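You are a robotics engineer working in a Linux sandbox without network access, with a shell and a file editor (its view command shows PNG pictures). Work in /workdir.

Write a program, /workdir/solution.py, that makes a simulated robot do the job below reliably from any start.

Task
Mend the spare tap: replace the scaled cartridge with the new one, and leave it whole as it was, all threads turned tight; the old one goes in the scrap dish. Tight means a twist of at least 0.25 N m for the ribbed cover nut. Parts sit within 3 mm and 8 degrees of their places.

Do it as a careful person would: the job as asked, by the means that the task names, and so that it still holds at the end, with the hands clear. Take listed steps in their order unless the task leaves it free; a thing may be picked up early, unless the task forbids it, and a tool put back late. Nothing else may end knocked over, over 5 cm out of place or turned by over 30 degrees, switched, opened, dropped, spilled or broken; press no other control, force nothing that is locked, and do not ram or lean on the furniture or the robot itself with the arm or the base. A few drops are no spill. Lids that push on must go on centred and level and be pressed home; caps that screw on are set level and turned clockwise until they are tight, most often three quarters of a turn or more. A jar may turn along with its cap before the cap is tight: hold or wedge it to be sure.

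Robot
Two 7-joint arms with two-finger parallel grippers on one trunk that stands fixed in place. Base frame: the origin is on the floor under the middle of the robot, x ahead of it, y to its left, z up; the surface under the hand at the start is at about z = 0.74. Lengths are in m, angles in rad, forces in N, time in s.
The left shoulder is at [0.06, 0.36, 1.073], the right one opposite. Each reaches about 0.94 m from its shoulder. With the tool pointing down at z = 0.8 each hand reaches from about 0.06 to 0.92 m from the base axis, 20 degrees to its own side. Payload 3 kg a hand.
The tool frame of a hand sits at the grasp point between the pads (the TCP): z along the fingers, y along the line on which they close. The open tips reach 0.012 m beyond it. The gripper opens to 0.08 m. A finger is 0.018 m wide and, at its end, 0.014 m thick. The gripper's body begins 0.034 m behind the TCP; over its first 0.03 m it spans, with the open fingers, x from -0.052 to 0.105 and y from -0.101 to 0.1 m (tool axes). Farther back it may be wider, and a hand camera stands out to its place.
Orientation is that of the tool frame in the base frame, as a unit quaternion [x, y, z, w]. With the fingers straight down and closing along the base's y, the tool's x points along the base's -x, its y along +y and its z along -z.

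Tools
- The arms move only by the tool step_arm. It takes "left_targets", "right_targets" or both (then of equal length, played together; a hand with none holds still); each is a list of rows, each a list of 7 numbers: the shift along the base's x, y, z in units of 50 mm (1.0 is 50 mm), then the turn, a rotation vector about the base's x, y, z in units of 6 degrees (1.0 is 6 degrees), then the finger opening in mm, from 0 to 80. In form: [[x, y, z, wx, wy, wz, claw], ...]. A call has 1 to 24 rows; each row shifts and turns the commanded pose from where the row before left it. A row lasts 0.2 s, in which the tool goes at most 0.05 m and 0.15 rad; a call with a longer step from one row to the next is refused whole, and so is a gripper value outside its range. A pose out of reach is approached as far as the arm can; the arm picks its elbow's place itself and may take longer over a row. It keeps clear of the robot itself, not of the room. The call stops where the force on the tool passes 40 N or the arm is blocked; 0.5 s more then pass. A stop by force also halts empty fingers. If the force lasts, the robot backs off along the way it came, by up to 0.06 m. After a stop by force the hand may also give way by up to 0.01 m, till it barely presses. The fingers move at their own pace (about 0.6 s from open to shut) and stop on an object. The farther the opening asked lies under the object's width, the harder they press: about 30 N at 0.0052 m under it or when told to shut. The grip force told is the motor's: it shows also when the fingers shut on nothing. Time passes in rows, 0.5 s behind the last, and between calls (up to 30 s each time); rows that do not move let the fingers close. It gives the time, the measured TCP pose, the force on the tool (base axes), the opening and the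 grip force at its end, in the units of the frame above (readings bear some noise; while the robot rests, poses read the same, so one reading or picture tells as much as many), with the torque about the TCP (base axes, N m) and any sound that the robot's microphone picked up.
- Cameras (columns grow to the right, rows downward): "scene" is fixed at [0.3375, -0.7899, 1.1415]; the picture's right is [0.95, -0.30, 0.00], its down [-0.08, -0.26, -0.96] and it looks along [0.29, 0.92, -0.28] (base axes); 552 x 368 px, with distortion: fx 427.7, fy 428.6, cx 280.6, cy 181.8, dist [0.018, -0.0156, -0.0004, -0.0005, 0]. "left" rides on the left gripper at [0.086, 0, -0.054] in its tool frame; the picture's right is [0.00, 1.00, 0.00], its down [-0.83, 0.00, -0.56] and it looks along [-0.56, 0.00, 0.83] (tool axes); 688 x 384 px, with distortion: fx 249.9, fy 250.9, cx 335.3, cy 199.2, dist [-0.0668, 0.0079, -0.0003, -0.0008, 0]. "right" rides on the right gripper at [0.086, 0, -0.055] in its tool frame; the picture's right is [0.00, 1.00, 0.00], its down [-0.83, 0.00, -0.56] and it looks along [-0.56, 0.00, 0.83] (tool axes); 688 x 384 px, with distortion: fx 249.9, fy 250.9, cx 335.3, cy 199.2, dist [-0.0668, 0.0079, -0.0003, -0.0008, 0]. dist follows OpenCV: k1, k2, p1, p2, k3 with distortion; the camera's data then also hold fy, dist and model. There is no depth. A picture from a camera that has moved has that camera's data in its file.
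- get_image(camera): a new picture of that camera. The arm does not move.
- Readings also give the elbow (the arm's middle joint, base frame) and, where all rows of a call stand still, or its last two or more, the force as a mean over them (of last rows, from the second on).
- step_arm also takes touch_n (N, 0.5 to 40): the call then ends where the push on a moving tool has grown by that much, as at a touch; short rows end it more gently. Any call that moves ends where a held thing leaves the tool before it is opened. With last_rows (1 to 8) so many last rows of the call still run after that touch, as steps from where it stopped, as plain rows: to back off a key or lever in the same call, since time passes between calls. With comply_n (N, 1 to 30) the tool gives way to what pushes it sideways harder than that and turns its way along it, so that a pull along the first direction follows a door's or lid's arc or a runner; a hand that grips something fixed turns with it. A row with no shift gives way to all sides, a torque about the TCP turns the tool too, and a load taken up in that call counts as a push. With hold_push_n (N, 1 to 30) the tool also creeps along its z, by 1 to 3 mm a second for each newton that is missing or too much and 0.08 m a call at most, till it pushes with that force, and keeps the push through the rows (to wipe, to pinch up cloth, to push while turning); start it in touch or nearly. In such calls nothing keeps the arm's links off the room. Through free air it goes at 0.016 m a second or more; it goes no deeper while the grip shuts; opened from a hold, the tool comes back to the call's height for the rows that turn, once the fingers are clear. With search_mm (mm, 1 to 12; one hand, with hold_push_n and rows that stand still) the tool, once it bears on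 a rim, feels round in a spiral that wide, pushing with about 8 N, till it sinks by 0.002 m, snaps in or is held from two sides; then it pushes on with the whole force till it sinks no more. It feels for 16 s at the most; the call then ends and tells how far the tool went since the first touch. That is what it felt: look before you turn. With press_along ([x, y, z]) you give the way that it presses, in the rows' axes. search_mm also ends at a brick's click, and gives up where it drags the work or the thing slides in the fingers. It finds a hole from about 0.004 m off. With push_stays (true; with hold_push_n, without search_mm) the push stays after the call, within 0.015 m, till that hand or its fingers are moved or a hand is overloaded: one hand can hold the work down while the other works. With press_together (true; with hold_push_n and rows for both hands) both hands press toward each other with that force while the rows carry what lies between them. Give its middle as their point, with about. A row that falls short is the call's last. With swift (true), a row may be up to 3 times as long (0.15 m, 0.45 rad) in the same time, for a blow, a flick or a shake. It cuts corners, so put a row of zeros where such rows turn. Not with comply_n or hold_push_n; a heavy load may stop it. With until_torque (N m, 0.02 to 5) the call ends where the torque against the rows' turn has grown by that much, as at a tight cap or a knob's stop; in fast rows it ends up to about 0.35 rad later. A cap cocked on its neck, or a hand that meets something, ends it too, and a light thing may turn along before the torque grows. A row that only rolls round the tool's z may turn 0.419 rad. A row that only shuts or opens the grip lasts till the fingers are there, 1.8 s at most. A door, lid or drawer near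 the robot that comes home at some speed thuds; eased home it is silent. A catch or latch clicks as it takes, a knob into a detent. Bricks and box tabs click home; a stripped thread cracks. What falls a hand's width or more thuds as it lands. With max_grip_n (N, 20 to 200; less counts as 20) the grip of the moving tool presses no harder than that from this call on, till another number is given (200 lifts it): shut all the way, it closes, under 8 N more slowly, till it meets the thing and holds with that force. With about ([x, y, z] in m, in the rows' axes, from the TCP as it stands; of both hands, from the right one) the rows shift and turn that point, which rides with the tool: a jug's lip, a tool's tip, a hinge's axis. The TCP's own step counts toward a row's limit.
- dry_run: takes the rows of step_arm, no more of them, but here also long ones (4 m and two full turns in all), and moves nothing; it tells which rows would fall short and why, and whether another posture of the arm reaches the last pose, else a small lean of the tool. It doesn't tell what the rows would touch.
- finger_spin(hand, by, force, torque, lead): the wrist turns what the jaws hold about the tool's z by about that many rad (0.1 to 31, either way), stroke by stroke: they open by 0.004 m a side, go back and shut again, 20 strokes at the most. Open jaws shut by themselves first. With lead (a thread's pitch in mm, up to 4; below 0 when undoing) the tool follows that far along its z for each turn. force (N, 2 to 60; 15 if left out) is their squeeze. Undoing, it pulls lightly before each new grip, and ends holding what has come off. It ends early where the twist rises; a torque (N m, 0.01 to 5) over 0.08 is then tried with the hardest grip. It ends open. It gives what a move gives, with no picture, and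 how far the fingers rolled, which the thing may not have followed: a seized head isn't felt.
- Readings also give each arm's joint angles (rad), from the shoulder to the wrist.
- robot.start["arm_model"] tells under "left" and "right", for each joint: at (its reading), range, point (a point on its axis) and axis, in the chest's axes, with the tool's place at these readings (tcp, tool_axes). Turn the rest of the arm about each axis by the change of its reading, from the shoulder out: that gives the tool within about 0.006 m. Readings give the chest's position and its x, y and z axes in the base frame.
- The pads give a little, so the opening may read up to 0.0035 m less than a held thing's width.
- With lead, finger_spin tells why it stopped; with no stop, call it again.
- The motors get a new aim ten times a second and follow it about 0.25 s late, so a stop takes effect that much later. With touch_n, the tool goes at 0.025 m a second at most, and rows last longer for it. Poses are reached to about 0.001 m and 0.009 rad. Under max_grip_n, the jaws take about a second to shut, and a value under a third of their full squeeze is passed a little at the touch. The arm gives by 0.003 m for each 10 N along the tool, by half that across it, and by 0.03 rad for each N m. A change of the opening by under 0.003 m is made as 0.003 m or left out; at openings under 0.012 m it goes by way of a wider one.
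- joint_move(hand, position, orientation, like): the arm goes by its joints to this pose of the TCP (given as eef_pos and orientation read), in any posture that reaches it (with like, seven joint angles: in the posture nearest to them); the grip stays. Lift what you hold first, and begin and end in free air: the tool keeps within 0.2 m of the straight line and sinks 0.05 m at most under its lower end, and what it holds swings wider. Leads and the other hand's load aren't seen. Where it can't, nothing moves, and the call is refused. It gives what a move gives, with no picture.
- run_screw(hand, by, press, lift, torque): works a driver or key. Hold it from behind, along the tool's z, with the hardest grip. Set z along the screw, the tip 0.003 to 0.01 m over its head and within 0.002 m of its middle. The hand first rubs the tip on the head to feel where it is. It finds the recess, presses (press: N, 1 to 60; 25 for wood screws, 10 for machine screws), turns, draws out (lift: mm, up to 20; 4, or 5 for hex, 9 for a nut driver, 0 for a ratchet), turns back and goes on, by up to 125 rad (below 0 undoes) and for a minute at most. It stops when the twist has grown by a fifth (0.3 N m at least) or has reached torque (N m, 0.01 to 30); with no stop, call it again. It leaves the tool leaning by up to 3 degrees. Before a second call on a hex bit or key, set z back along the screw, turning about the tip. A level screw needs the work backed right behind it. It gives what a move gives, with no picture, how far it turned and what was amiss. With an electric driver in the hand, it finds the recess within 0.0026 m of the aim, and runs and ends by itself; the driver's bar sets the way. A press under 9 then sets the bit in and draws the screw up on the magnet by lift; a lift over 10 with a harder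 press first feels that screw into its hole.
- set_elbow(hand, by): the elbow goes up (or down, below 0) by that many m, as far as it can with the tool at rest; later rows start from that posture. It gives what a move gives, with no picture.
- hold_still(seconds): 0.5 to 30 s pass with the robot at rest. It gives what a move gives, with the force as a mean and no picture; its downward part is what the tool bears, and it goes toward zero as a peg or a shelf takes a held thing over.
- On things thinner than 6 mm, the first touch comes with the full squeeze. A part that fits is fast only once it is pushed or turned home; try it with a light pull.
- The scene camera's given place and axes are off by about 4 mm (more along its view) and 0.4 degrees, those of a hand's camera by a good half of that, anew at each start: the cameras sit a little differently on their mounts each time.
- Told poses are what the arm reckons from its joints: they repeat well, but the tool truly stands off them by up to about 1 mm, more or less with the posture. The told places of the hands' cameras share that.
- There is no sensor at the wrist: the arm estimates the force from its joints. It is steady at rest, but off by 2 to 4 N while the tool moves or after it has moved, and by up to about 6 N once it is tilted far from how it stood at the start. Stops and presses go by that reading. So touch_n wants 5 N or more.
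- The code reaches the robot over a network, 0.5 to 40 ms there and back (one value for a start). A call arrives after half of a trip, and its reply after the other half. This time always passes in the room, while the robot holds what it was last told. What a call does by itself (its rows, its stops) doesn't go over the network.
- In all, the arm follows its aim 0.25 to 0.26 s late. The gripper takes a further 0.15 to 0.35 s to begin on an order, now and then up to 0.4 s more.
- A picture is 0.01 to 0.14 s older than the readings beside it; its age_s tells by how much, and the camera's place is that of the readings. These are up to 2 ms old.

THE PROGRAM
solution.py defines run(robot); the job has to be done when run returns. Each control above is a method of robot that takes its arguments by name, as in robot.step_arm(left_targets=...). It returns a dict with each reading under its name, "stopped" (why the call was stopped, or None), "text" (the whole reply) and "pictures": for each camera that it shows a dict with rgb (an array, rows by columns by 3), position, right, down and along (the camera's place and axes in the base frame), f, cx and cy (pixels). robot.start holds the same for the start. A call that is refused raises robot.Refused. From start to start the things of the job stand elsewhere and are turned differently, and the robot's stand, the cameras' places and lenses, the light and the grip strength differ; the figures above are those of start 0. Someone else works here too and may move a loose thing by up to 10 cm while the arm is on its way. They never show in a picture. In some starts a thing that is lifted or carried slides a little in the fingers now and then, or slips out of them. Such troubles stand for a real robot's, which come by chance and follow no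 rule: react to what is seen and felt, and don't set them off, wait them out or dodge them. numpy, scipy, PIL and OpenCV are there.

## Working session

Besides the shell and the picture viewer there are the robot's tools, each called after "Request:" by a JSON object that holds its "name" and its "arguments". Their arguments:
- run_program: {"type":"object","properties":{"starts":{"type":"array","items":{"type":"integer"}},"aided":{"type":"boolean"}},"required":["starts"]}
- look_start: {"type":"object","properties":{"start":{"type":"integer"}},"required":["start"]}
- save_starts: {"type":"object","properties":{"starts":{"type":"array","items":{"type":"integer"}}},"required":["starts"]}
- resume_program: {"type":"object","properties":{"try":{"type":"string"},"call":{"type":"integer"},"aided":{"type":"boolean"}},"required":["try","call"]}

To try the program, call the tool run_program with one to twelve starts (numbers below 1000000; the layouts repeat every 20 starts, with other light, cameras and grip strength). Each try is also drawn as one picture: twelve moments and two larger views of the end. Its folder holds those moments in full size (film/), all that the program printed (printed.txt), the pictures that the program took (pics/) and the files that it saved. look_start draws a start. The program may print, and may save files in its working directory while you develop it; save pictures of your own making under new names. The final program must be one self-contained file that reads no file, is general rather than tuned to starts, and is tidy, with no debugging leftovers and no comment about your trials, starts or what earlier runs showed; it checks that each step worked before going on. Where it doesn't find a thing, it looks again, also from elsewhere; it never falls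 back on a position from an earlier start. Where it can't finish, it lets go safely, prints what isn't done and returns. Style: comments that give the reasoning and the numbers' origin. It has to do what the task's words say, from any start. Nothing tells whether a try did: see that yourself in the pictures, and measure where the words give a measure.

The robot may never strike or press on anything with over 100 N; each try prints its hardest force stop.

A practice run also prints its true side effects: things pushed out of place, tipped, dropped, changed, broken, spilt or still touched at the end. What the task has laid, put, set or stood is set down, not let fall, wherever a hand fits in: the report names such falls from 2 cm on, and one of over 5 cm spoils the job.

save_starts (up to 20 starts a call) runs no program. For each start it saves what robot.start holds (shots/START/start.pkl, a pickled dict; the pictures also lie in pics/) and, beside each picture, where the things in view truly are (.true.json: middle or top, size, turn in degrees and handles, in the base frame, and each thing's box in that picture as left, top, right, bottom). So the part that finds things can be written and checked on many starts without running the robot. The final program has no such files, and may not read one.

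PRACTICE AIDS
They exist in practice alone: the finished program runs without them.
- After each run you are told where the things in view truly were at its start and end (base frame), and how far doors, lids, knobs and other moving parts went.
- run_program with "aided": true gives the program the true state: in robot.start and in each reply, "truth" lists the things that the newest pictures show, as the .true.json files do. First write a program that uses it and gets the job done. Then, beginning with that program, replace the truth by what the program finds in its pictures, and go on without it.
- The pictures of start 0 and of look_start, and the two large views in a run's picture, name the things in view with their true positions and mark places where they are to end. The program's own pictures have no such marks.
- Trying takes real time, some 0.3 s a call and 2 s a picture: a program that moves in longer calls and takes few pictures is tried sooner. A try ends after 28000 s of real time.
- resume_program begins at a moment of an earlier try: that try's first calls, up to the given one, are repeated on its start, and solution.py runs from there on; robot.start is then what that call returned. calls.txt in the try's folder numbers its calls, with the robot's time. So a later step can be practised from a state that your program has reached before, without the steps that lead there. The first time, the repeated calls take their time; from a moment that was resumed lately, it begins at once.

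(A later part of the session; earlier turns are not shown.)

View /workdir/v/m_scene_0.png

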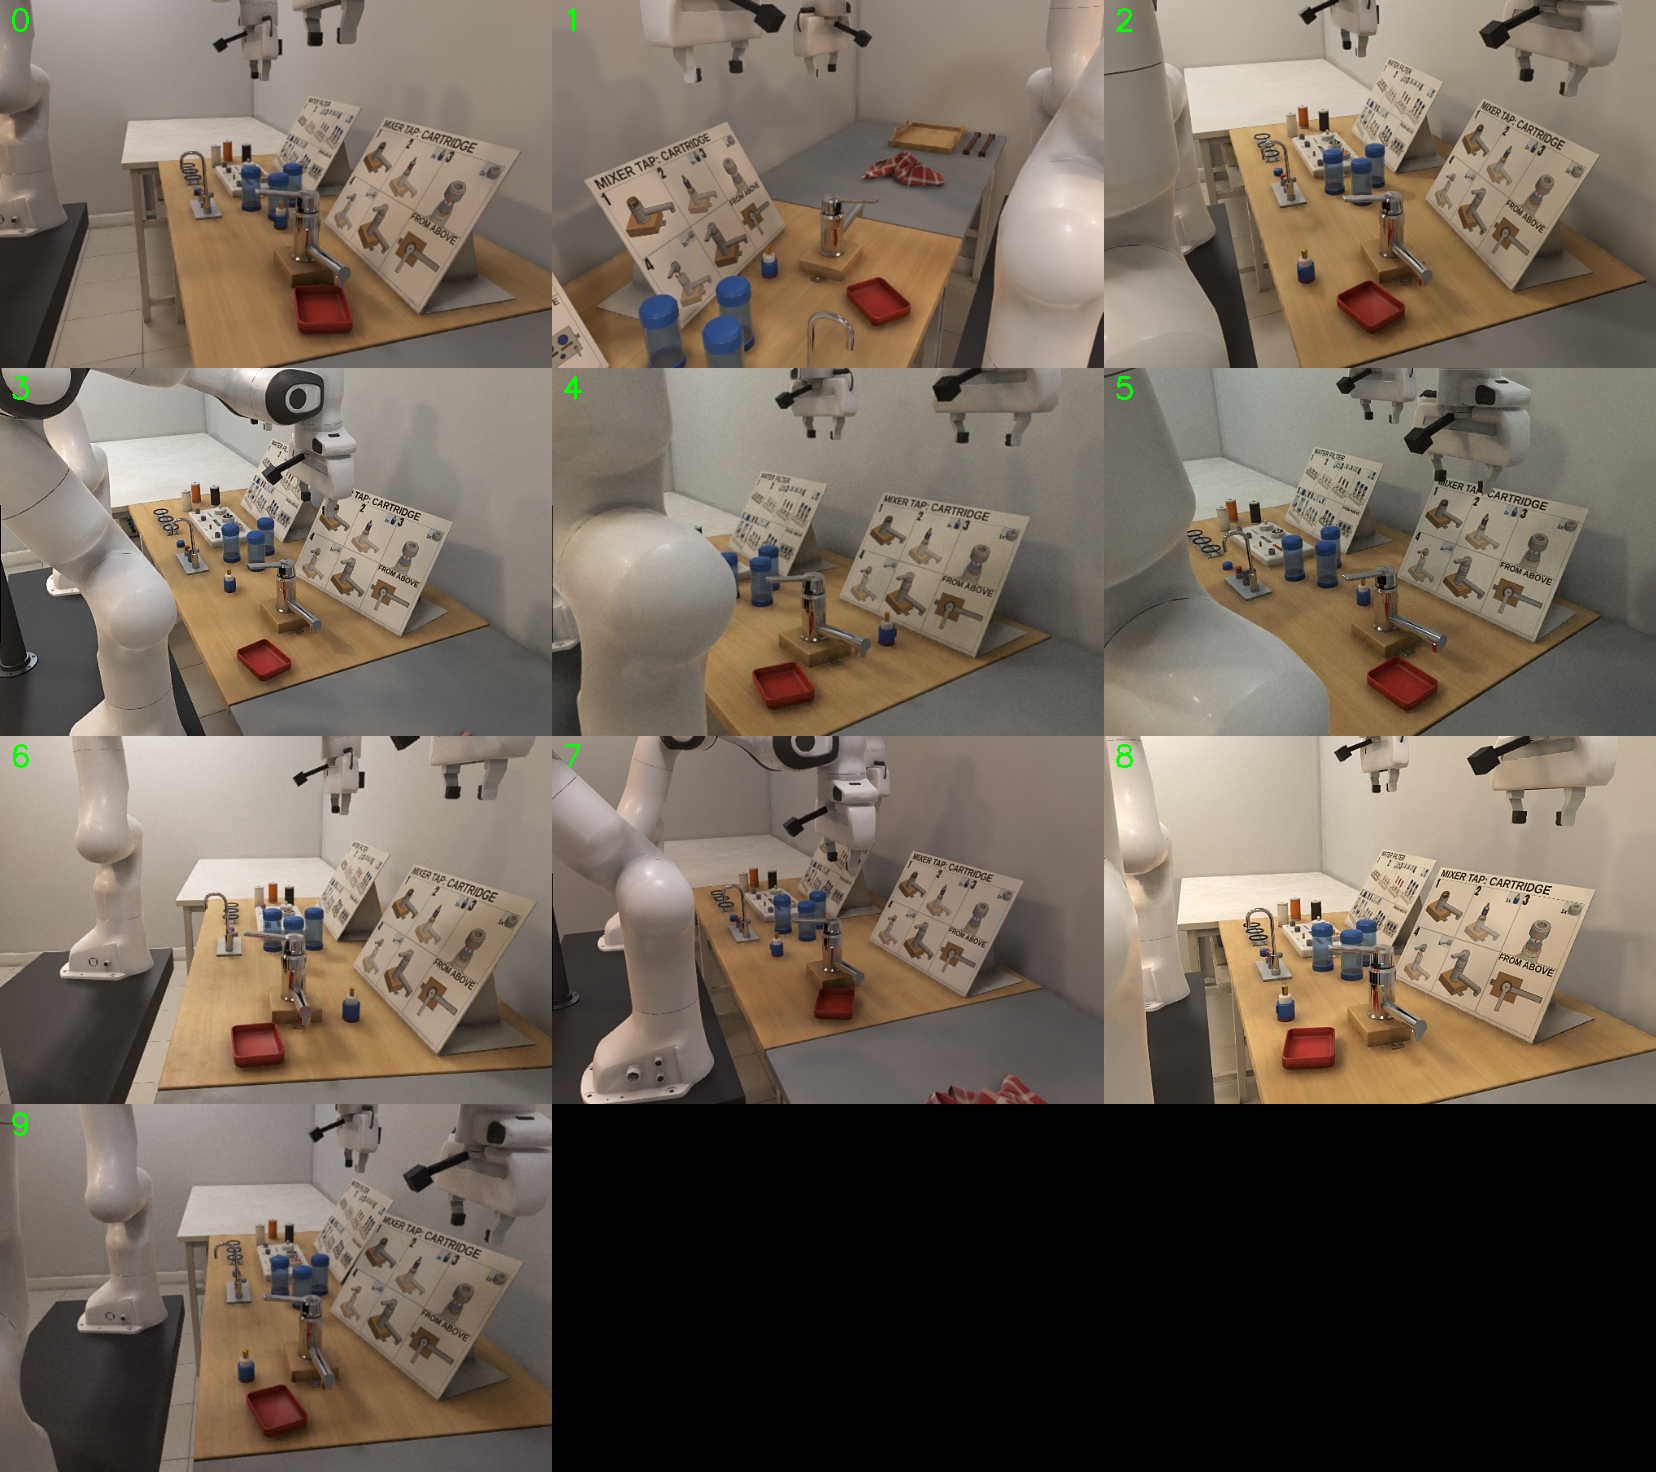

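View /workdir/v/card.png

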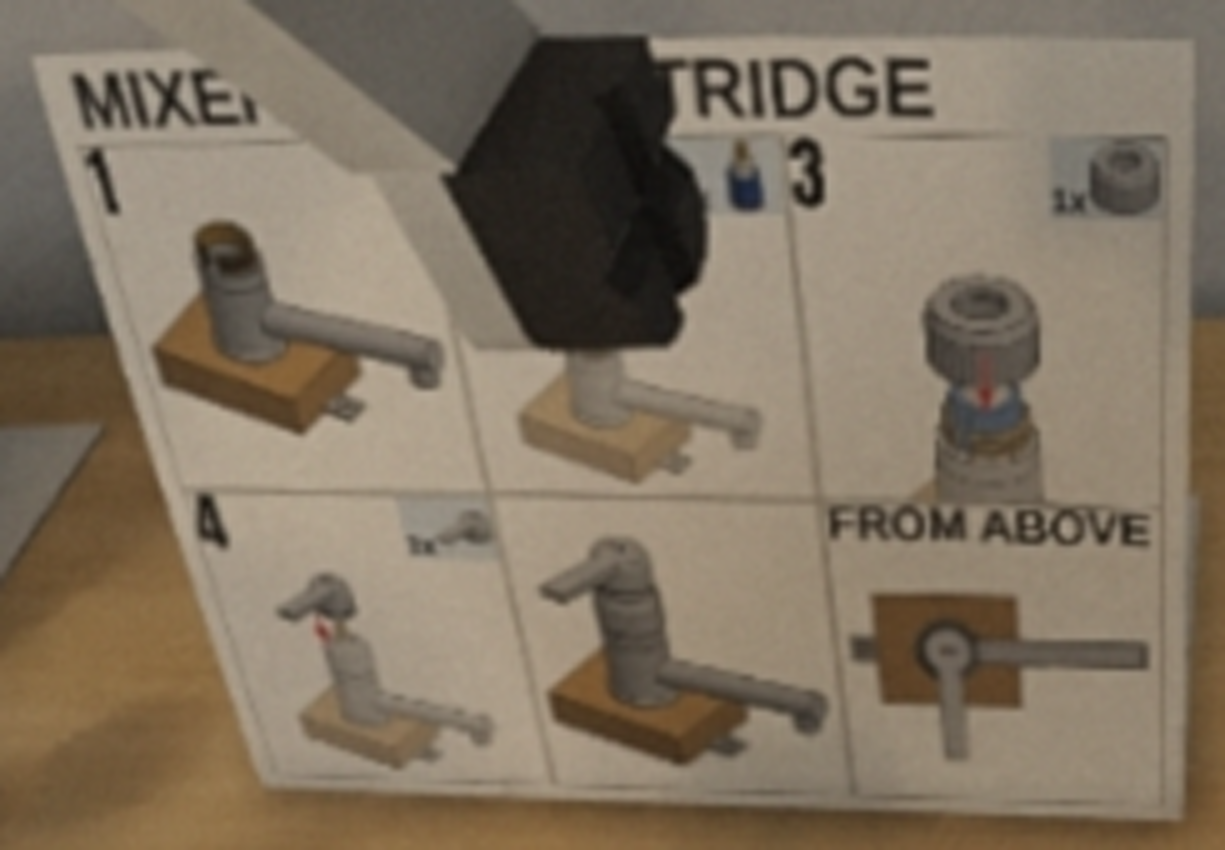

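View /workdir/v/m_left_0.png

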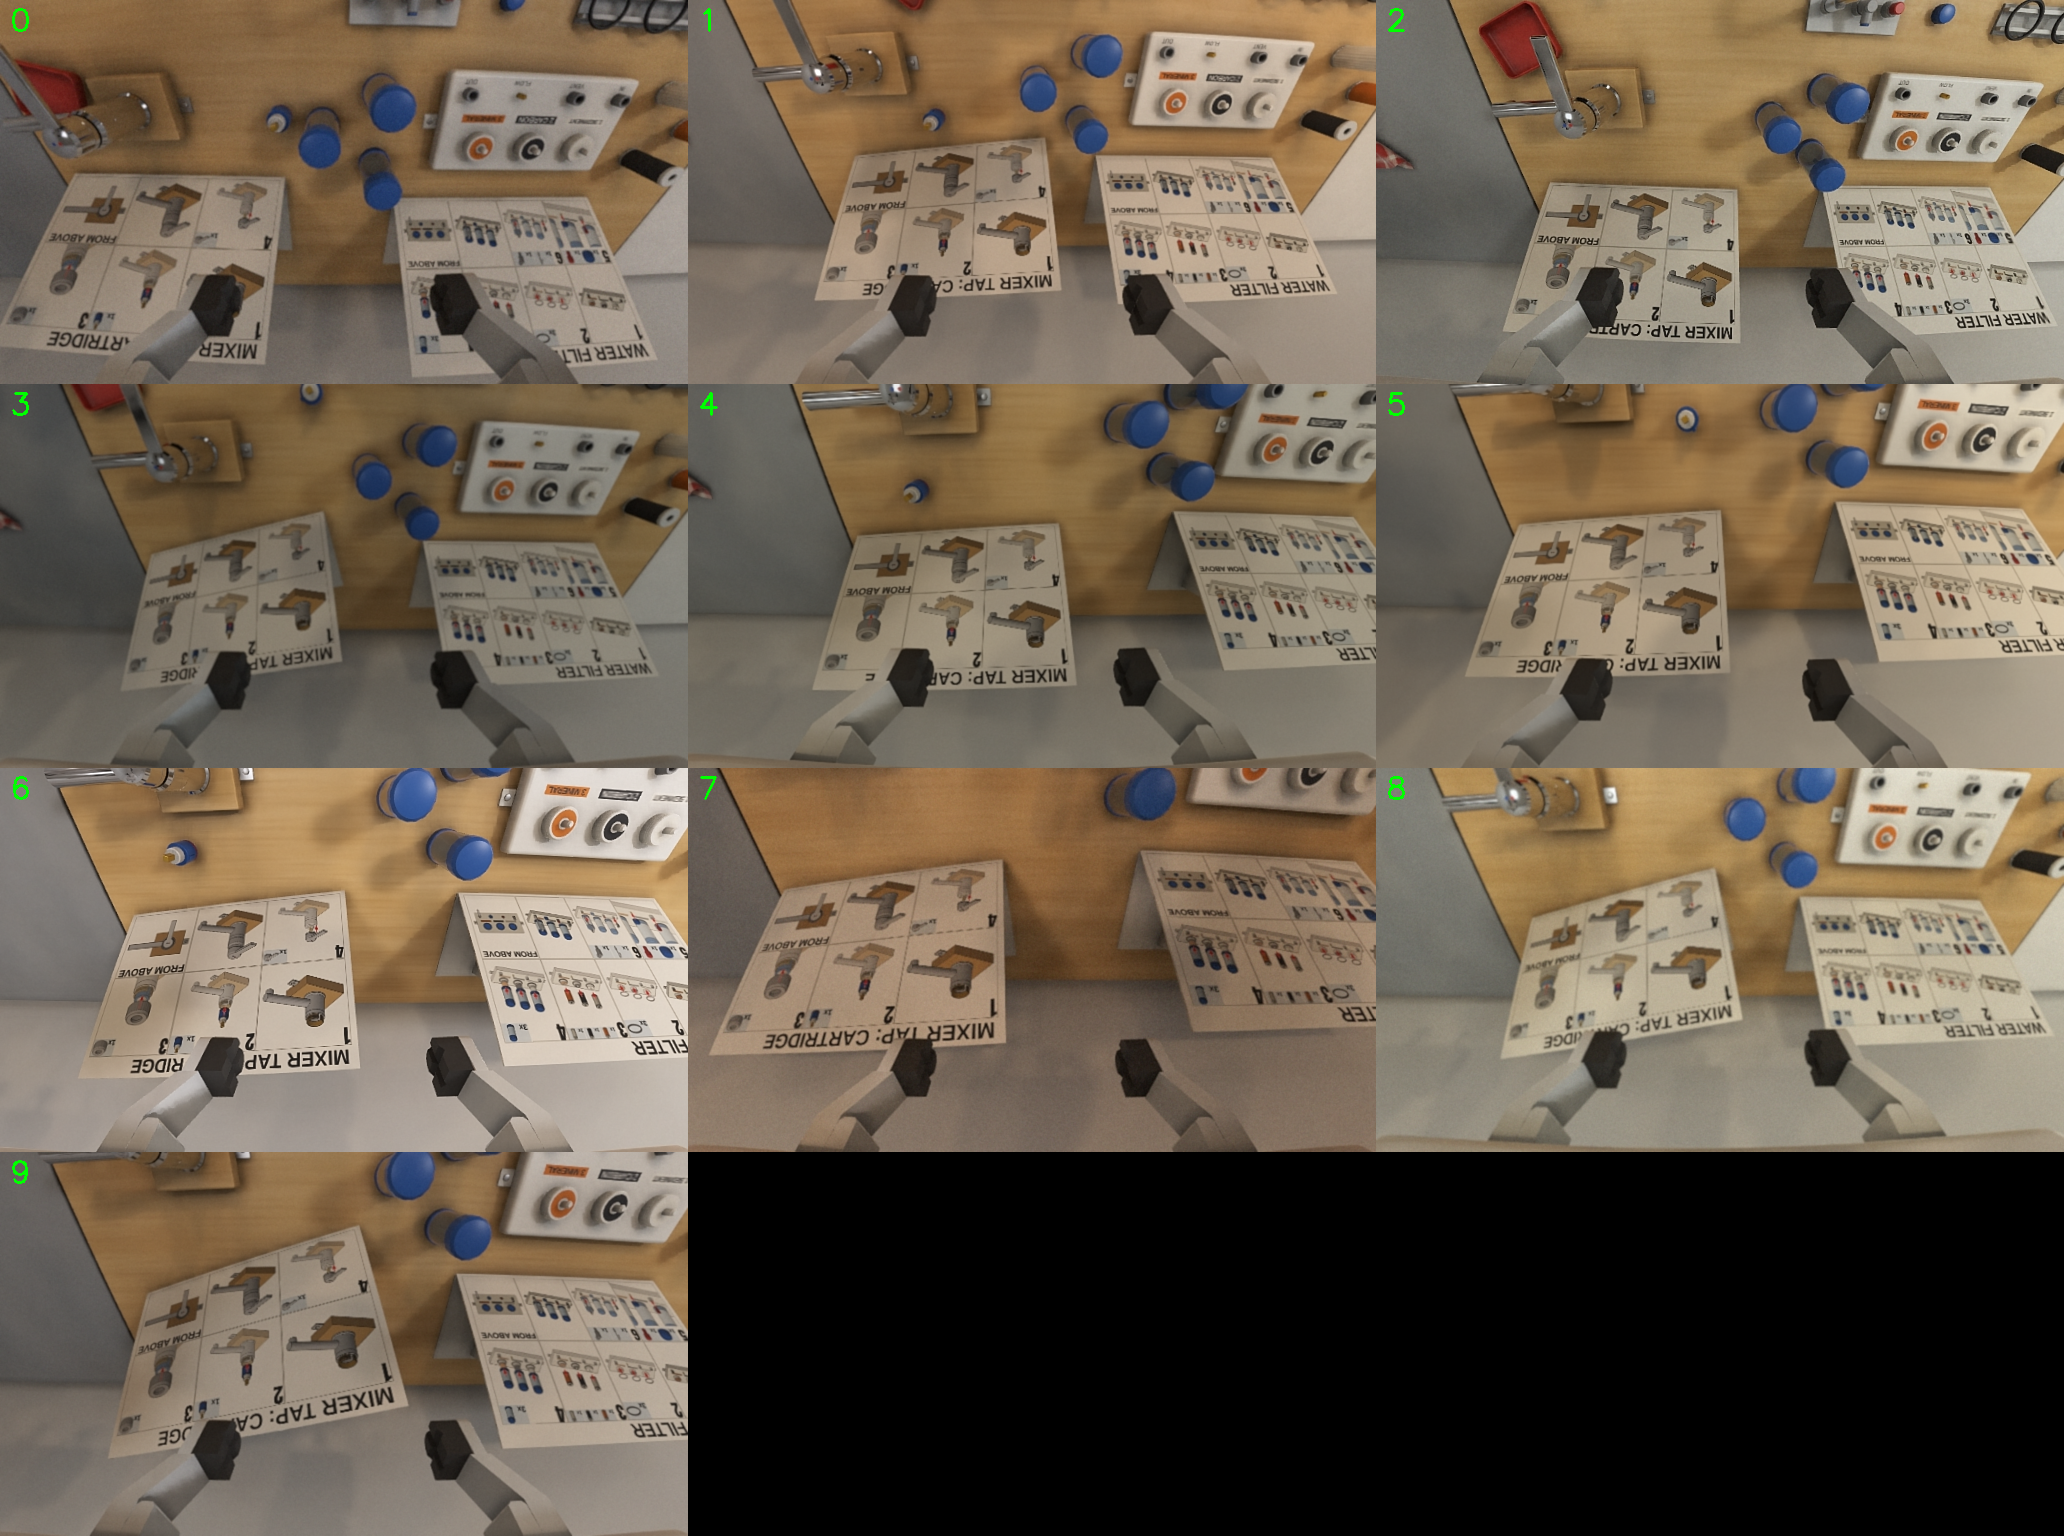

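View /workdir/v/m_scene_10.png

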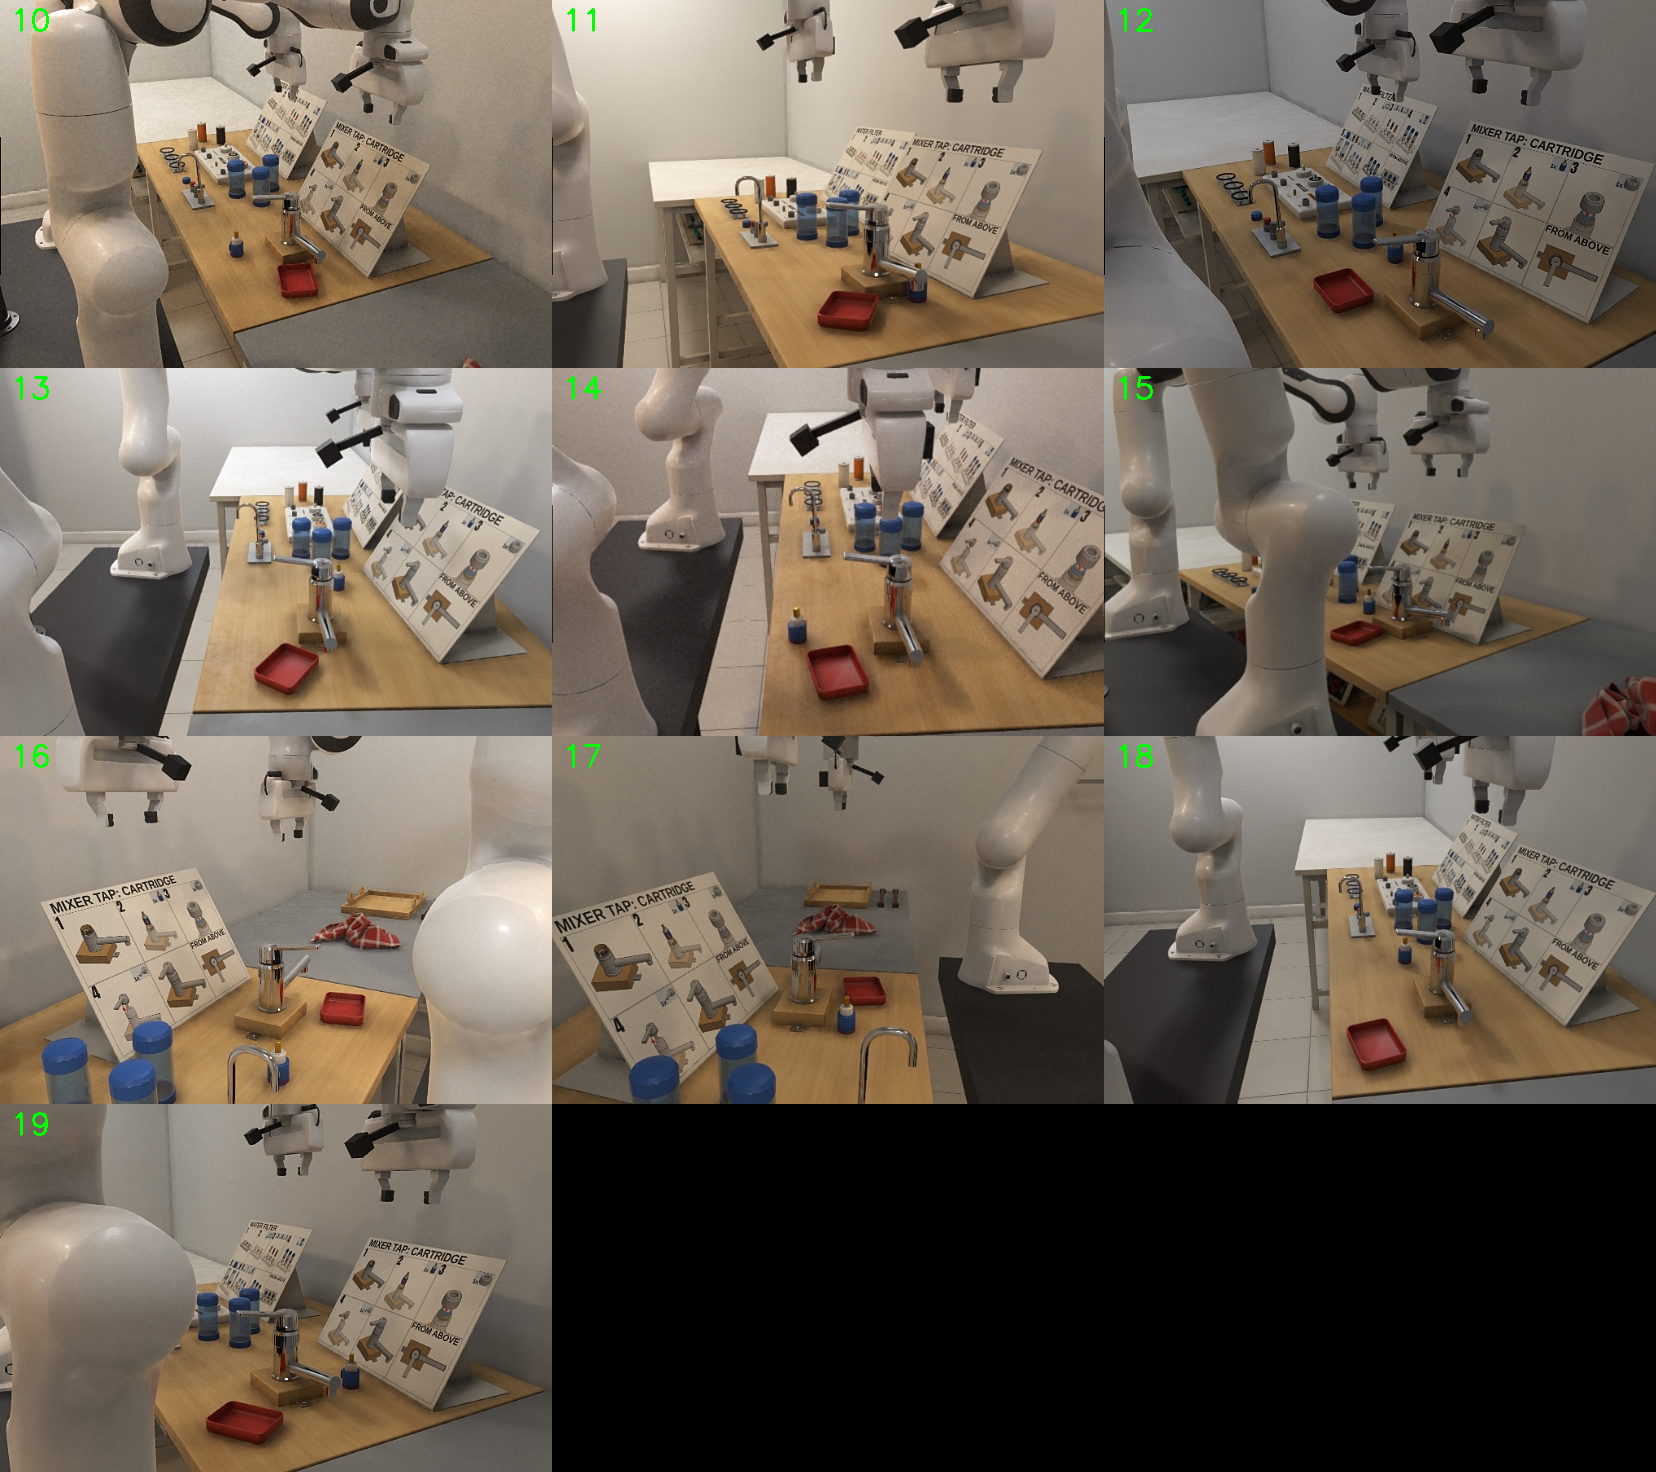

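```bash
cd /workdir; python3 -c "
import pickle,json,numpy as np
for s in range(20):
    d=pickle.load(open(f'shots/{s}/start.pkl','rb'))
    th={}
    for c in ['scene','left','right']:
        for t in json.load(open(f'shots/{s}/pics/000_{c}.true.json'))['things']:
            th.setdefault(t['name'],set()).add(tuple(t.get('centre',t.get('top'))[:2]))
    p=d['pictures']
    print(s,d['left_eef_pos'],d['right_eef_pos'],d['left_orientation'],d['chest position'],'f',p['left']['f'],p['right']['f'],p['scene']['f'],p['scene']['position'],p['left']['rgb'].shape)
    print('     ',sorted(th['filter housing']),th.get('fitting stand'), th['ribbed cover nut'])
print(sorted(th))
"
```

```text
0 [0.6098, 0.2385, 1.1031] [0.5603, -0.2798, 1.1678] [0.0, 1.0, 0.0, 0.0] [0.0001, -0.0002, 1.0731] f 249.9 249.9 427.7 [ 0.3375 -0.7899  1.1415] (384, 688, 3)
      [(0.603, 0.309), (0.653, 0.219), (0.723, 0.309)] {(0.478, 0.334)} {(0.618, -0.076)}
1 [0.514, 0.348, 1.1922] [0.5483, -0.0479, 1.1424] [0.001, 1.0, 0.0, 0.0] [-0.0, -0.0, 1.073] f 249.9 249.9 449.8 [0.0937 0.8544 1.2709] (384, 688, 3)
      [(0.453, 0.459), (0.503, 0.369), (0.573, 0.459)] None {(0.468, 0.074)}
2 [0.4557, 0.2616, 1.1594] [0.6037, -0.1704, 1.1713] [0.0, 1.0, 0.0, -0.001] [-0.0, 0.0001, 1.0729] f 249.9 249.9 487.3 [ 0.1342 -0.7235  1.3258] (384, 688, 3)
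      [(0.453, 0.459), (0.503, 0.369), (0.573, 0.459)] None {(0.468, 0.074)}
3 [0.5042, 0.1618, 1.1958] [0.4465, -0.2612, 1.1205] [0.0, 1.0, 0.0, 0.001] [-0.0001, -0.0, 1.0731] f 249.9 249.9 497.4 [ 0.0092 -1.0715  1.446 ] (384, 688, 3)
      [(0.453, 0.309), (0.503, 0.219), (0.573, 0.309)] None {(0.468, -0.076)}
4 [0.5822, 0.1073, 1.1642] [0.5972, -0.3097, 1.1712] [-0.001, 1.0, 0.0, 0.0] [-0.0, 0.0, 1.0731] f 249.9 249.9 497.4 [-0.0378 -0.8034  1.1991] (384, 688, 3)
      [(0.503, 0.269), (0.573, 0.359)] None {(0.468, -0.026)}
5 [0.6497, 0.1606, 1.1758] [0.5234, -0.2037, 1.1169] [0.0, 1.0, 0.0, 0.001] [0.0001, -0.0001, 1.073] f 249.9 249.9 436.4 [ 0.0182 -0.6499  1.266 ] (384, 688, 3)
      [(0.503, 0.359), (0.553, 0.269), (0.623, 0.359)] None {(0.518, -0.026)}
6 [0.5965, 0.2776, 1.1408] [0.6674, -0.1862, 1.1785] [-0.001, 1.0, 0.0, 0.0] [0.0001, -0.0001, 1.0729] f 249.9 249.9 453.1 [ 0.3638 -0.7807  1.1729] (384, 688, 3)
      [(0.453, 0.459), (0.503, 0.369), (0.573, 0.459)] None {(0.468, 0.074)}
7 [0.6736, 0.1095, 1.1369] [0.3978, -0.3498, 1.0978] [-0.001, 1.0, 0.0, 0.0] [-0.0, 0.0001, 1.073] f 249.9 249.9 497.4 [ 0.0423 -1.1948  1.2918] (384, 688, 3)
      [(0.453, 0.259), (0.503, 0.169), (0.573, 0.259)] None {(0.468, -0.126)}
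8 [0.5651, 0.2696, 1.1945] [0.5948, -0.2295, 1.1399] [-0.001, 1.0, 0.0, 0.0] [0.0002, -0.0001, 1.0729] f 249.9 249.9 481.4 [ 0.1566 -0.7683  1.1465] (384, 688, 3)
      [(0.453, 0.409), (0.503, 0.319), (0.573, 0.409)] None {(0.468, 0.024)}
9 [0.6022, 0.2805, 1.14] [0.6446, -0.1659, 1.1124] [0.0, 1.0, 0.0, 0.0] [-0.0002, -0.0001, 1.0728] f 249.9 249.9 425.2 [ 0.3033 -0.7102  1.2661] (384, 688, 3)
      [(0.453, 0.459), (0.503, 0.369), (0.573, 0.459)] None {(0.468, 0.074)}
10 [0.6069, 0.2585, 1.1039] [0.6059, -0.2044, 1.1582] [0.0, 1.0, 0.0, 0.0] [0.0, -0.0, 1.073] f 249.9 249.9 497.4 [ 0.0377 -1.0021  1.4192] (384, 688, 3)
      [(0.503, 0.409), (0.553, 0.319), (0.623, 0.409)] None {(0.518, 0.024)}
11 [0.548, 0.3128, 1.1473] [0.5985, -0.1898, 1.1053] [0.0, 1.0, 0.0, 0.0] [-0.0001, -0.0, 1.073] f 249.9 249.9 497.4 [ 0.2101 -0.7015  1.0978] (384, 688, 3)
      [(0.603, 0.509), (0.653, 0.419), (0.723, 0.509)] None {(0.618, 0.124)}
12 [0.6, 0.1992, 1.0904] [0.5198, -0.2281, 1.1697] [0.0, 1.0, 0.0, -0.001] [0.0001, -0.0, 1.0729] f 249.9 249.9 497.4 [ 0.074  -0.6972  1.281 ] (384, 688, 3)
      [(0.503, 0.309), (0.553, 0.219), (0.623, 0.309)] {(0.378, 0.334)} {(0.518, -0.076)}
13 [0.5999, 0.2461, 1.0998] [0.5296, -0.2378, 1.1053] [0.0, 1.0, 0.0, 0.0] [-0.0, 0.0001, 1.073] f 249.9 249.9 426.7 [ 0.3637 -0.7692  1.27  ] (384, 688, 3)
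      [(0.453, 0.409), (0.503, 0.319), (0.573, 0.409)] None {(0.468, 0.024)}
14 [0.6221, 0.04, 1.1242] [0.4491, -0.3365, 1.0976] [0.0, 1.0, 0.0, 0.0] [0.0001, 0.0, 1.0729] f 249.9 249.9 497.4 [ 0.3607 -0.9089  1.2936] (384, 688, 3)
      [(0.503, 0.259), (0.553, 0.169), (0.623, 0.259)] None {(0.518, -0.126)}
15 [0.5543, 0.1407, 1.0899] [0.4991, -0.2372, 1.1343] [0.0, 1.0, 0.0, 0.0] [-0.0001, -0.0002, 1.073] f 249.9 249.9 497.4 [-0.2455 -0.9857  1.1554] (384, 688, 3)
      [(0.503, 0.309), (0.553, 0.219), (0.623, 0.309)] {(0.378, 0.334)} {(0.518, -0.076)}
16 [0.5808, 0.2472, 1.1476] [0.507, -0.1362, 1.0951] [0.0, 1.0, 0.0, 0.0] [-0.0001, 0.0001, 1.0729] f 249.9 249.9 471.1 [0.0646 0.7775 1.1782] (384, 688, 3)
      [(0.453, 0.409), (0.503, 0.319), (0.573, 0.409)] None {(0.468, 0.024)}
17 [0.4848, -0.0034, 1.1824] [0.4377, -0.471, 1.1448] [0.0, 1.0, 0.0, 0.001] [-0.0, -0.0001, 1.073] f 249.9 249.9 446.6 [0.2967 0.6943 1.1722] (384, 688, 3)
      [(0.503, 0.169)] None {(0.468, -0.126)}
18 [0.5769, 0.2182, 1.1893] [0.5638, -0.183, 1.179] [0.0, 1.0, 0.0, 0.0] [0.0001, -0.0001, 1.0729] f 249.9 249.9 421.8 [ 0.3449 -0.7377  1.2637] (384, 688, 3)
      [(0.553, 0.409), (0.603, 0.319), (0.673, 0.409)] None {(0.568, 0.024)}
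19 [0.574, 0.1885, 1.1675] [0.5383, -0.2124, 1.125] [0.0, 1.0, 0.0, 0.0] [0.0, -0.0001, 1.0732] f 249.9 249.9 490.0 [ 0.0211 -0.7635  1.1384] (384, 688, 3)
      [(0.453, 0.409), (0.503, 0.319), (0.573, 0.409)] None {(0.468, 0.024)}
['filter housing', 'leaflet', 'new cartridge', 'ribbed cover nut', 'scrap dish', 'tap handle']
```

```bash
cd /workdir; mkdir -p dev; cat > dev/lib0.py <<'EOF'
import numpy as np, cv2, pickle, time
from scipy.spatial.transform import Rotation as Rot
np.set_printoptions(precision=4, suppress=True, linewidth=160)
DOWN = Rot.from_quat([0,1,0,0])
def yawR(deg, tilt=0, roll=0):
    return Rot.from_euler('z',deg,degrees=True)*Rot.from_euler('y',tilt,degrees=True)*Rot.from_euler('x',roll,degrees=True)*DOWN
class B:
    def __init__(s, robot):
        s.r=robot; s.last=dict(robot.start); s.open={h:robot.start[h+'_opening']*1000 for h in ('left','right')}; s.n=0
        s.truth={}
        s.note(robot.start)
    def note(s,r):
        for k,v in r.items():
            s.last[k]=v
        t=r.get('truth')
        if t:
            if isinstance(t,dict): t=t.get('things',[])
            for x in t:
                if 'centre' in x or x['name'] not in s.truth: s.truth[x['name']]=x
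        return r
    def pos(s,h): return np.array(s.last[h+'_eef_pos'])
    def rot(s,h): return Rot.from_quat(s.last[h+'_orientation'])
    def show(s,h,tag='',r=None):
        l=s.last
        e=(s.rot(h)*DOWN.inv()).as_euler('ZYX',degrees=True)
        print(f"{tag:12s} t={l['time_s']:.1f} p={s.pos(h)} ypr={e.round(1)} F={l[h+'_ft_force']} T={l[h+'_torque']} op={l[h+'_opening']} g={l[h+'_grip_force']} stop={l.get('stopped')}")
        if r is not None:
            extra=[x for x in r['text'].split('\n') if not x.startswith(('left_','right_','time_s','chest'))]
            if extra: print('      >>',' | '.join(extra)[:700])
    def step(s,h,rows,**k):
        r=s.r.step_arm(**{h+'_targets':[[float(x) for x in row] for row in rows]},**k); return s.note(r)
    def move(s,h,p=None,R=None,op=None,v=0.04,w=0.14,tag=None,still=0,**k):
        if op is not None: s.open[h]=op
        p0=s.pos(h); R0=s.rot(h)
        d=np.zeros(3) if p is None else np.array(p)-p0
        rv=np.zeros(3) if R is None else (R*R0.inv()).as_rotvec()
        n=max(1,int(np.ceil(max(np.linalg.norm(d)/v,np.linalg.norm(rv)/w))))
        rows=[list(d/n/0.05)+list(np.degrees(rv)/n/6)+[s.open[h]]]*n+[[0]*6+[s.open[h]]]*still
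        while rows:
            r=s.step(h,rows[:24],**k); rows=rows[24:]
            if r['stopped']: break
        if tag is not None: s.show(h,tag,r)
        return r
    def rel(s,h,d,**k): return s.move(h,s.pos(h)+np.array(d),**k)
    def grip(s,h,op,tag='grip',**k):
        s.open[h]=op; r=s.step(h,[[0]*6+[op]],**k); s.show(h,tag,r); return r
    def pic(s,c,name=None):
        r=s.note(s.r.get_image(camera=c)); p=r['pictures'][c]
        if name:
            q=dict(p); q['truth']=r.get('truth')
            for h in ('left','right'):
                q[h+'_pos']=s.pos(h); q[h+'_quat']=s.rot(h).as_quat(); q[h+'_opening']=s.last[h+'_opening']
            pickle.dump(q,open(name+'.pkl','wb')); cv2.imwrite(name+'.png',p['rgb'][:,:,::-1])
        return p
    def aim(s,h,target,dist,yaw=0,tilt=0,**k):
        R=yawR(yaw,tilt)
        cam=np.array(target)-dist*R.apply([-0.56,0,0.83])
        return s.move(h,cam-R.apply([0.086,0,-0.054]),R,**k)
EOF
cat > dev/e1.py <<'EOF'
def run(robot):
    b=B(robot); print(robot.start.get('truth'))
    print([m for m in dir(robot) if not m.startswith('_')])
    nut=np.array(b.truth['ribbed cover nut']['centre']); c=np.array(b.truth['new cartridge']['centre'])
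    h='right'
    b.move('left',[0.4,0.45,1.15],tag='park')
    b.move(h,[nut[0],nut[1],1.05],tag='over'); b.pic(h,'a0')
    b.move(h,[nut[0],nut[1],0.96],tag='over'); b.pic(h,'a1')
    b.move(h,[nut[0]+0.06,nut[1],0.97],tag='over'); b.pic(h,'a2')
    b.move(h,[nut[0],nut[1],0.96],yawR(90),tag='over'); b.pic(h,'a3')
    b.move(h,[nut[0],nut[1],1.0],yawR(0),tag='over')
    b.move(h,[nut[0]+0.03,nut[1]+0.03,1.02],yawR(0,-25),tag='card'); b.pic(h,'card')
    b.move(h,[nut[0]+0.10,nut[1]+0.06,0.99],yawR(0,-25),tag='card'); b.pic(h,'card2')
    b.move(h,[nut[0],nut[1],1.05],yawR(0),tag='over')
    b.move(h,[c[0],c[1],1.0],yawR(0),tag='c'); b.pic(h,'c0')
    b.move(h,[c[0],c[1],0.84],yawR(0),tag='c'); b.pic(h,'c1')
    b.move(h,[c[0],c[1],0.81],yawR(0),tag='c'); b.pic(h,'c2')
    b.move(h,[c[0],c[1],0.9],yawR(0),tag='c')
    b.move(h,[c[0]+0.02,c[1],0.9],yawR(0,25),tag='c'); b.pic(h,'c3')
    b.move(h,[c[0],c[1],0.92],yawR(0),tag='c')
    b.move(h,[c[0],c[1],0.92],yawR(60),tag='c')
    b.move(h,[c[0],c[1],0.83],yawR(60),tag='c'); b.pic(h,'c4')
    b.move(h,[c[0],c[1],1.0],yawR(60),tag='c')
    b.move(h,[c[0],c[1],1.0],yawR(0),tag='c')
    b.move(h,[nut[0]-0.06,nut[1]-0.08,1.0],yawR(45,-30),tag='side')
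    b.move(h,[nut[0]-0.05,nut[1]-0.06,0.89],yawR(45,-30),tag='side'); b.pic(h,'s1')
    b.move(h,[nut[0]-0.06,nut[1]-0.08,1.0],yawR(45,-30),tag='side')
EOF
cat dev/lib0.py dev/e1.py > solution.py
```

```text
(no output)
```

Request:
{"name": "run_program", "arguments": {"starts": [14], "aided": true}}

```text
start 14: the program ran to its end; ended at 38 s after 34 calls; force stops 0; side effects: none; picture: runs/002_start14/film.png
truly, at the start (base frame, m): new cartridge middle [0.334, -0.126, 0.774], turned 129.0 degrees; ribbed cover nut middle [0.518, -0.126, 0.852], turned -90.0 degrees; tap handle middle [0.479, -0.126, 0.892], turned -90.0 degrees; scrap dish top [0.398, -0.237, 0.744], turned 101.0 degrees; filter housing middle [0.553, 0.169, 0.8], turned 90.0 degrees; leaflet middle [0.798, -0.046, 0.873], turned -81.0 degrees; scrap dish middle [0.398, -0.237, 0.751], turned -79.0 degrees; filter housing middle [0.623, 0.259, 0.8], turned 90.0 degrees; filter housing middle [0.503, 0.259, 0.8], turned 90.0 degrees; swan-neck spout middle [0.35, 0.236, 0.833], turned -90.0 degrees
truly, at the end (base frame, m): new cartridge middle [0.334, -0.126, 0.774], turned 129.0 degrees; ribbed cover nut middle [0.518, -0.126, 0.852], turned -90.0 degrees; tap handle middle [0.479, -0.126, 0.892], turned -90.0 degrees; scrap dish top [0.398, -0.237, 0.744], turned 101.0 degrees; scrap dish middle [0.398, -0.237, 0.751], turned -79.0 degrees; swan-neck spout middle [0.35, 0.236, 0.833], turned -90.0 degrees; flow knob middle [0.378, 0.429, 0.75], turned 90.0 degrees; filter housing middle [0.503, 0.259, 0.8], turned 90.0 degrees; inlet elbow middle [0.386, 0.286, 0.769], turned -90.0 degrees; leaflet middle [0.798, -0.046, 0.873], turned -81.0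 degrees; sealing ring middle [0.378, 0.566, 0.758], turned 90.0 degrees; filter housing middle [0.553, 0.169, 0.8], turned 90.0 degrees; fitting stand middle [0.378, 0.284, 0.752], turned -90.0 degrees; sealing ring middle [0.378, 0.654, 0.758], turned 90.0 degrees; filter housing middle [0.623, 0.259, 0.8], turned 90.0 degrees
.126   0.8403] ypr=[ 0.3  0.6 -0.1] F=[0.3, -0.8, 2.6] T=[0.14, -0.02, -0.07] op=0.0799 g=0.0 stop=None
      >> right joints allow a turn about the tool's z of: [1.396, -4.189]
c            t=20.9 p=[ 0.3335 -0.1259  0.8104] ypr=[ 0.3  0.  -0.1] F=[1.9, -0.4, 2.7] T=[0.01, 0.06, -0.16] op=0.0799 g=0.1 stop=None
      >> right joints allow a turn about the tool's z of: [1.222, -5.236]
c            t=22.1 p=[ 0.3347 -0.1255  0.8995] ypr=[-0.3  0.   0.1] F=[1.6, -1.1, -0.1] T=[0.02, 0.08, -0.19] op=0.0799 g=0.1 stop=None
      >> right joints allow a turn about the tool's z of: [2.094, -4.363]
c            t=23.6 p=[ 0.3542 -0.1265  0.9005] ypr=[-0.  25.1 -0.1] F=[0.4, -1.4, 1.8] T=[-0.1, -0.14, -0.17] op=0.0799 g=0.1 stop=None
      >> right joints allow a turn about the tool's z of: [1.571, -4.014]
c            t=25.0 p=[ 0.3338 -0.126   0.9197] ypr=[-0.2 -0.1  0.2] F=[0.6, 0.1, 0.5] T=[-0.03, 0.01, -0.14] op=0.0799 g=0.1 stop=None
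      >> right joints allow a turn about the tool's z of: [2.094, -4.363]
c            t=27.1 p=[ 0.3338 -0.1257  0.9193] ypr=[60.4  0.1  0.1] F=[1.2, -1.4, 1.2] T=[0.03, 0.02, -0.2] op=0.0799 g=0.1 stop=None
      >> right joints allow a turn about the tool's z of: [3.142, -3.316]
c            t=28.4 p=[ 0.3334 -0.1261  0.8299] ypr=[59.6 -0.1 -0.1] F=[0.2, -0.8, 3.4] T=[0.03, 0.0, -0.08] op=0.0799 g=0.1 stop=None
      >> right joints allow a turn about the tool's z of: [2.269, -4.189]
c            t=30.0 p=[ 0.3337 -0.126   1.0001] ypr=[60.2 -0.2  0. ] F=[1.3, -0.9, 0.3] T=[0.13, 0.09, -0.11] op=0.0799 g=0.1 stop=None
      >> right joints allow a turn about the tool's z of: [3.142, -4.014]
c            t=32.1 p=[ 0.3351 -0.1259  1.0002] ypr=[-0.1  0.3 -0.1] F=[1.1, 0.1, 2.3] T=[-0.05, 0.07, -0.19] op=0.0799 g=0.1 stop=None
      >> right joints allow a turn about the tool's z of: [2.094, -5.236]
side         t=34.1 p=[ 0.4572 -0.2061  1.0001] ypr=[ 45.1 -30.    0.1] F=[1.2, 1.5, -0.1] T=[-0.17, 0.19, -0.37] op=0.0799 g=0.1 stop=None
      >> right joints allow a turn about the tool's z of: [3.316, -4.014]
side         t=36.0 p=[ 0.4682 -0.1866  0.89  ] ypr=[ 45.3 -30.2  -0.2] F=[1.8, 0.9, 0.8] T=[-0.04, 0.25, -0.13] op=0.0799 g=0.0 stop=None
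      >> right joints allow a turn about the tool's z of: [4.014, -1.571]
side         t=37.9 p=[ 0.4582 -0.2054  1.0003] ypr=[ 44.8 -29.9   0.2] F=[-0.3, -1.7, -0.2] T=[0.14, -0.1, -0.15] op=0.0799 g=0.0 stop=None
      >> right joints allow a turn about the tool's z of: [3.316, -4.014]
```

```bash
cd /workdir; ls runs/002_start14 runs/002_start14/pics | head -80; head -c 2500 runs/002_start14/printed.txt | tail -c 1200; cat > dev/mont.py <<'EOF'
import sys,cv2,numpy as np
# mont.py out cols scale crop(x0,y0,x1,y1|-) files...
out,cols,sc,crop=sys.argv[1],int(sys.argv[2]),float(sys.argv[3]),sys.argv[4]
ims=[]
for f in sys.argv[5:]:
    im=cv2.imread(f)
    if im is None: print('missing',f); continue
    if crop!='-':
        x0,y0,x1,y1=map(int,crop.split(',')); im=im[y0:y1,x0:x1]
    im=cv2.resize(im,None,fx=sc,fy=sc,interpolation=cv2.INTER_CUBIC if sc>1 else cv2.INTER_AREA)
    cv2.putText(im,'/'.join(f.split('/')[-2:])[:-4],(3,14),0,0.45,(0,255,0),1); ims.append(im)
H=max(i.shape[0] for i in ims);W=max(i.shape[1] for i in ims)
ims=[cv2.copyMakeBorder(i,0,H-i.shape[0],0,W-i.shape[1],0) for i in ims]
while len(ims)%cols: ims.append(np.zeros_like(ims[0]))
cv2.imwrite(out,np.vstack([np.hstack(ims[i:i+cols]) for i in range(0,len(ims),cols)]))
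EOF
R=runs/002_start14; python3 dev/mont.py v/a.png 2 1.3 - $R/a0.png $R/a1.png $R/a2.png $R/a3.png $R/s1.png $R/card2.png;  python3 dev/mont.py v/b.png 2 2.5 190,130,490,384 $R/c1.png $R/c2.png $R/c3.png $R/c4.png
```

```text
runs/002_start14:
a0.pkl
a0.png
a1.pkl
a1.png
a2.pkl
a2.png
a3.pkl
a3.png
c0.pkl
c0.png
c1.pkl
c1.png
c2.pkl
c2.png
c3.pkl
c3.png
c4.pkl
c4.png
calls.txt
card.pkl
card.png
card2.pkl
card2.png
film
film.png
pics
printed.txt
s1.pkl
s1.png
solution.py

runs/002_start14/pics:
000_left.json
000_left.png
000_right.json
000_right.png
000_scene.json
000_scene.png
004_right.json
004_right.png
006_right.json
006_right.png
008_right.json
008_right.png
011_right.json
011_right.png
014_right.json
014_right.png
017_right.json
017_right.png
020_right.json
020_right.png
022_right.json
022_right.png
025_right.json
025_right.png
028_right.json
028_right.png
033_right.json
033_right.png
039_right.json
039_right.png
e': [0.019, 0.07, 0.171], 'yaw': -90.0, 'tilt': 2, 'foot_top_z': [0.746, 0.919]}]
['Refused', 'start']
park         t=3.7 p=[0.4009 0.4502 1.1492] ypr=[0.  0.1 0. ] F=[-0.2, -0.5, -0.1] T=[0.1, -0.02, 0.07] op=0.0799 g=0.0 stop=None
      >> left joints allow a turn about the tool's z of: [4.363, -3.316]
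over         t=5.4 p=[ 0.5177 -0.1265  1.0505] ypr=[ 0.1  0.1 -0.2] F=[0.0, -1.1, 1.8] T=[0.05, -0.01, -0.18] op=0.0799 g=0.1 stop=None
      >> right joints allow a turn about the tool's z of: [1.571, -4.014]
over         t=6.5 p=[ 0.5182 -0.126   0.9593] ypr=[ 0.1  0.1 -0.1] F=[0.7, 0.5, 2.7] T=[-0.12, 0.03, -0.22] op=0.0799 g=0.0 stop=None
      >> right joints allow a turn about the tool's z of: [1.571, -4.014]
over         t=7.5 p=[ 0.5784 -0.1256  0.9705] ypr=[ 0.2  0.2 -0.1] F=[-0.8, 0.0, 2.0] T=[-0.15, -0.14, -0.1] op=0.0799 g=0.0 stop=None
      >> right joints allow a turn about the tool's z of: [1.571, -4.189]
over         t=10.4 p=[ 0.5177 -0.1258  0.9593] ypr=[89.8 -0.  -0.2] F=[1.9, -1.2, 1.4] T=[0.12, 0.25, -0.16] op=0.0799 g=0.1 stop=None
      >> right joints allow a turn about the tool's z of: [3.142, -2.443]
over         t=13.4 p=[ 0.5182 -0.1257  1.0007] ypr=[-0
```

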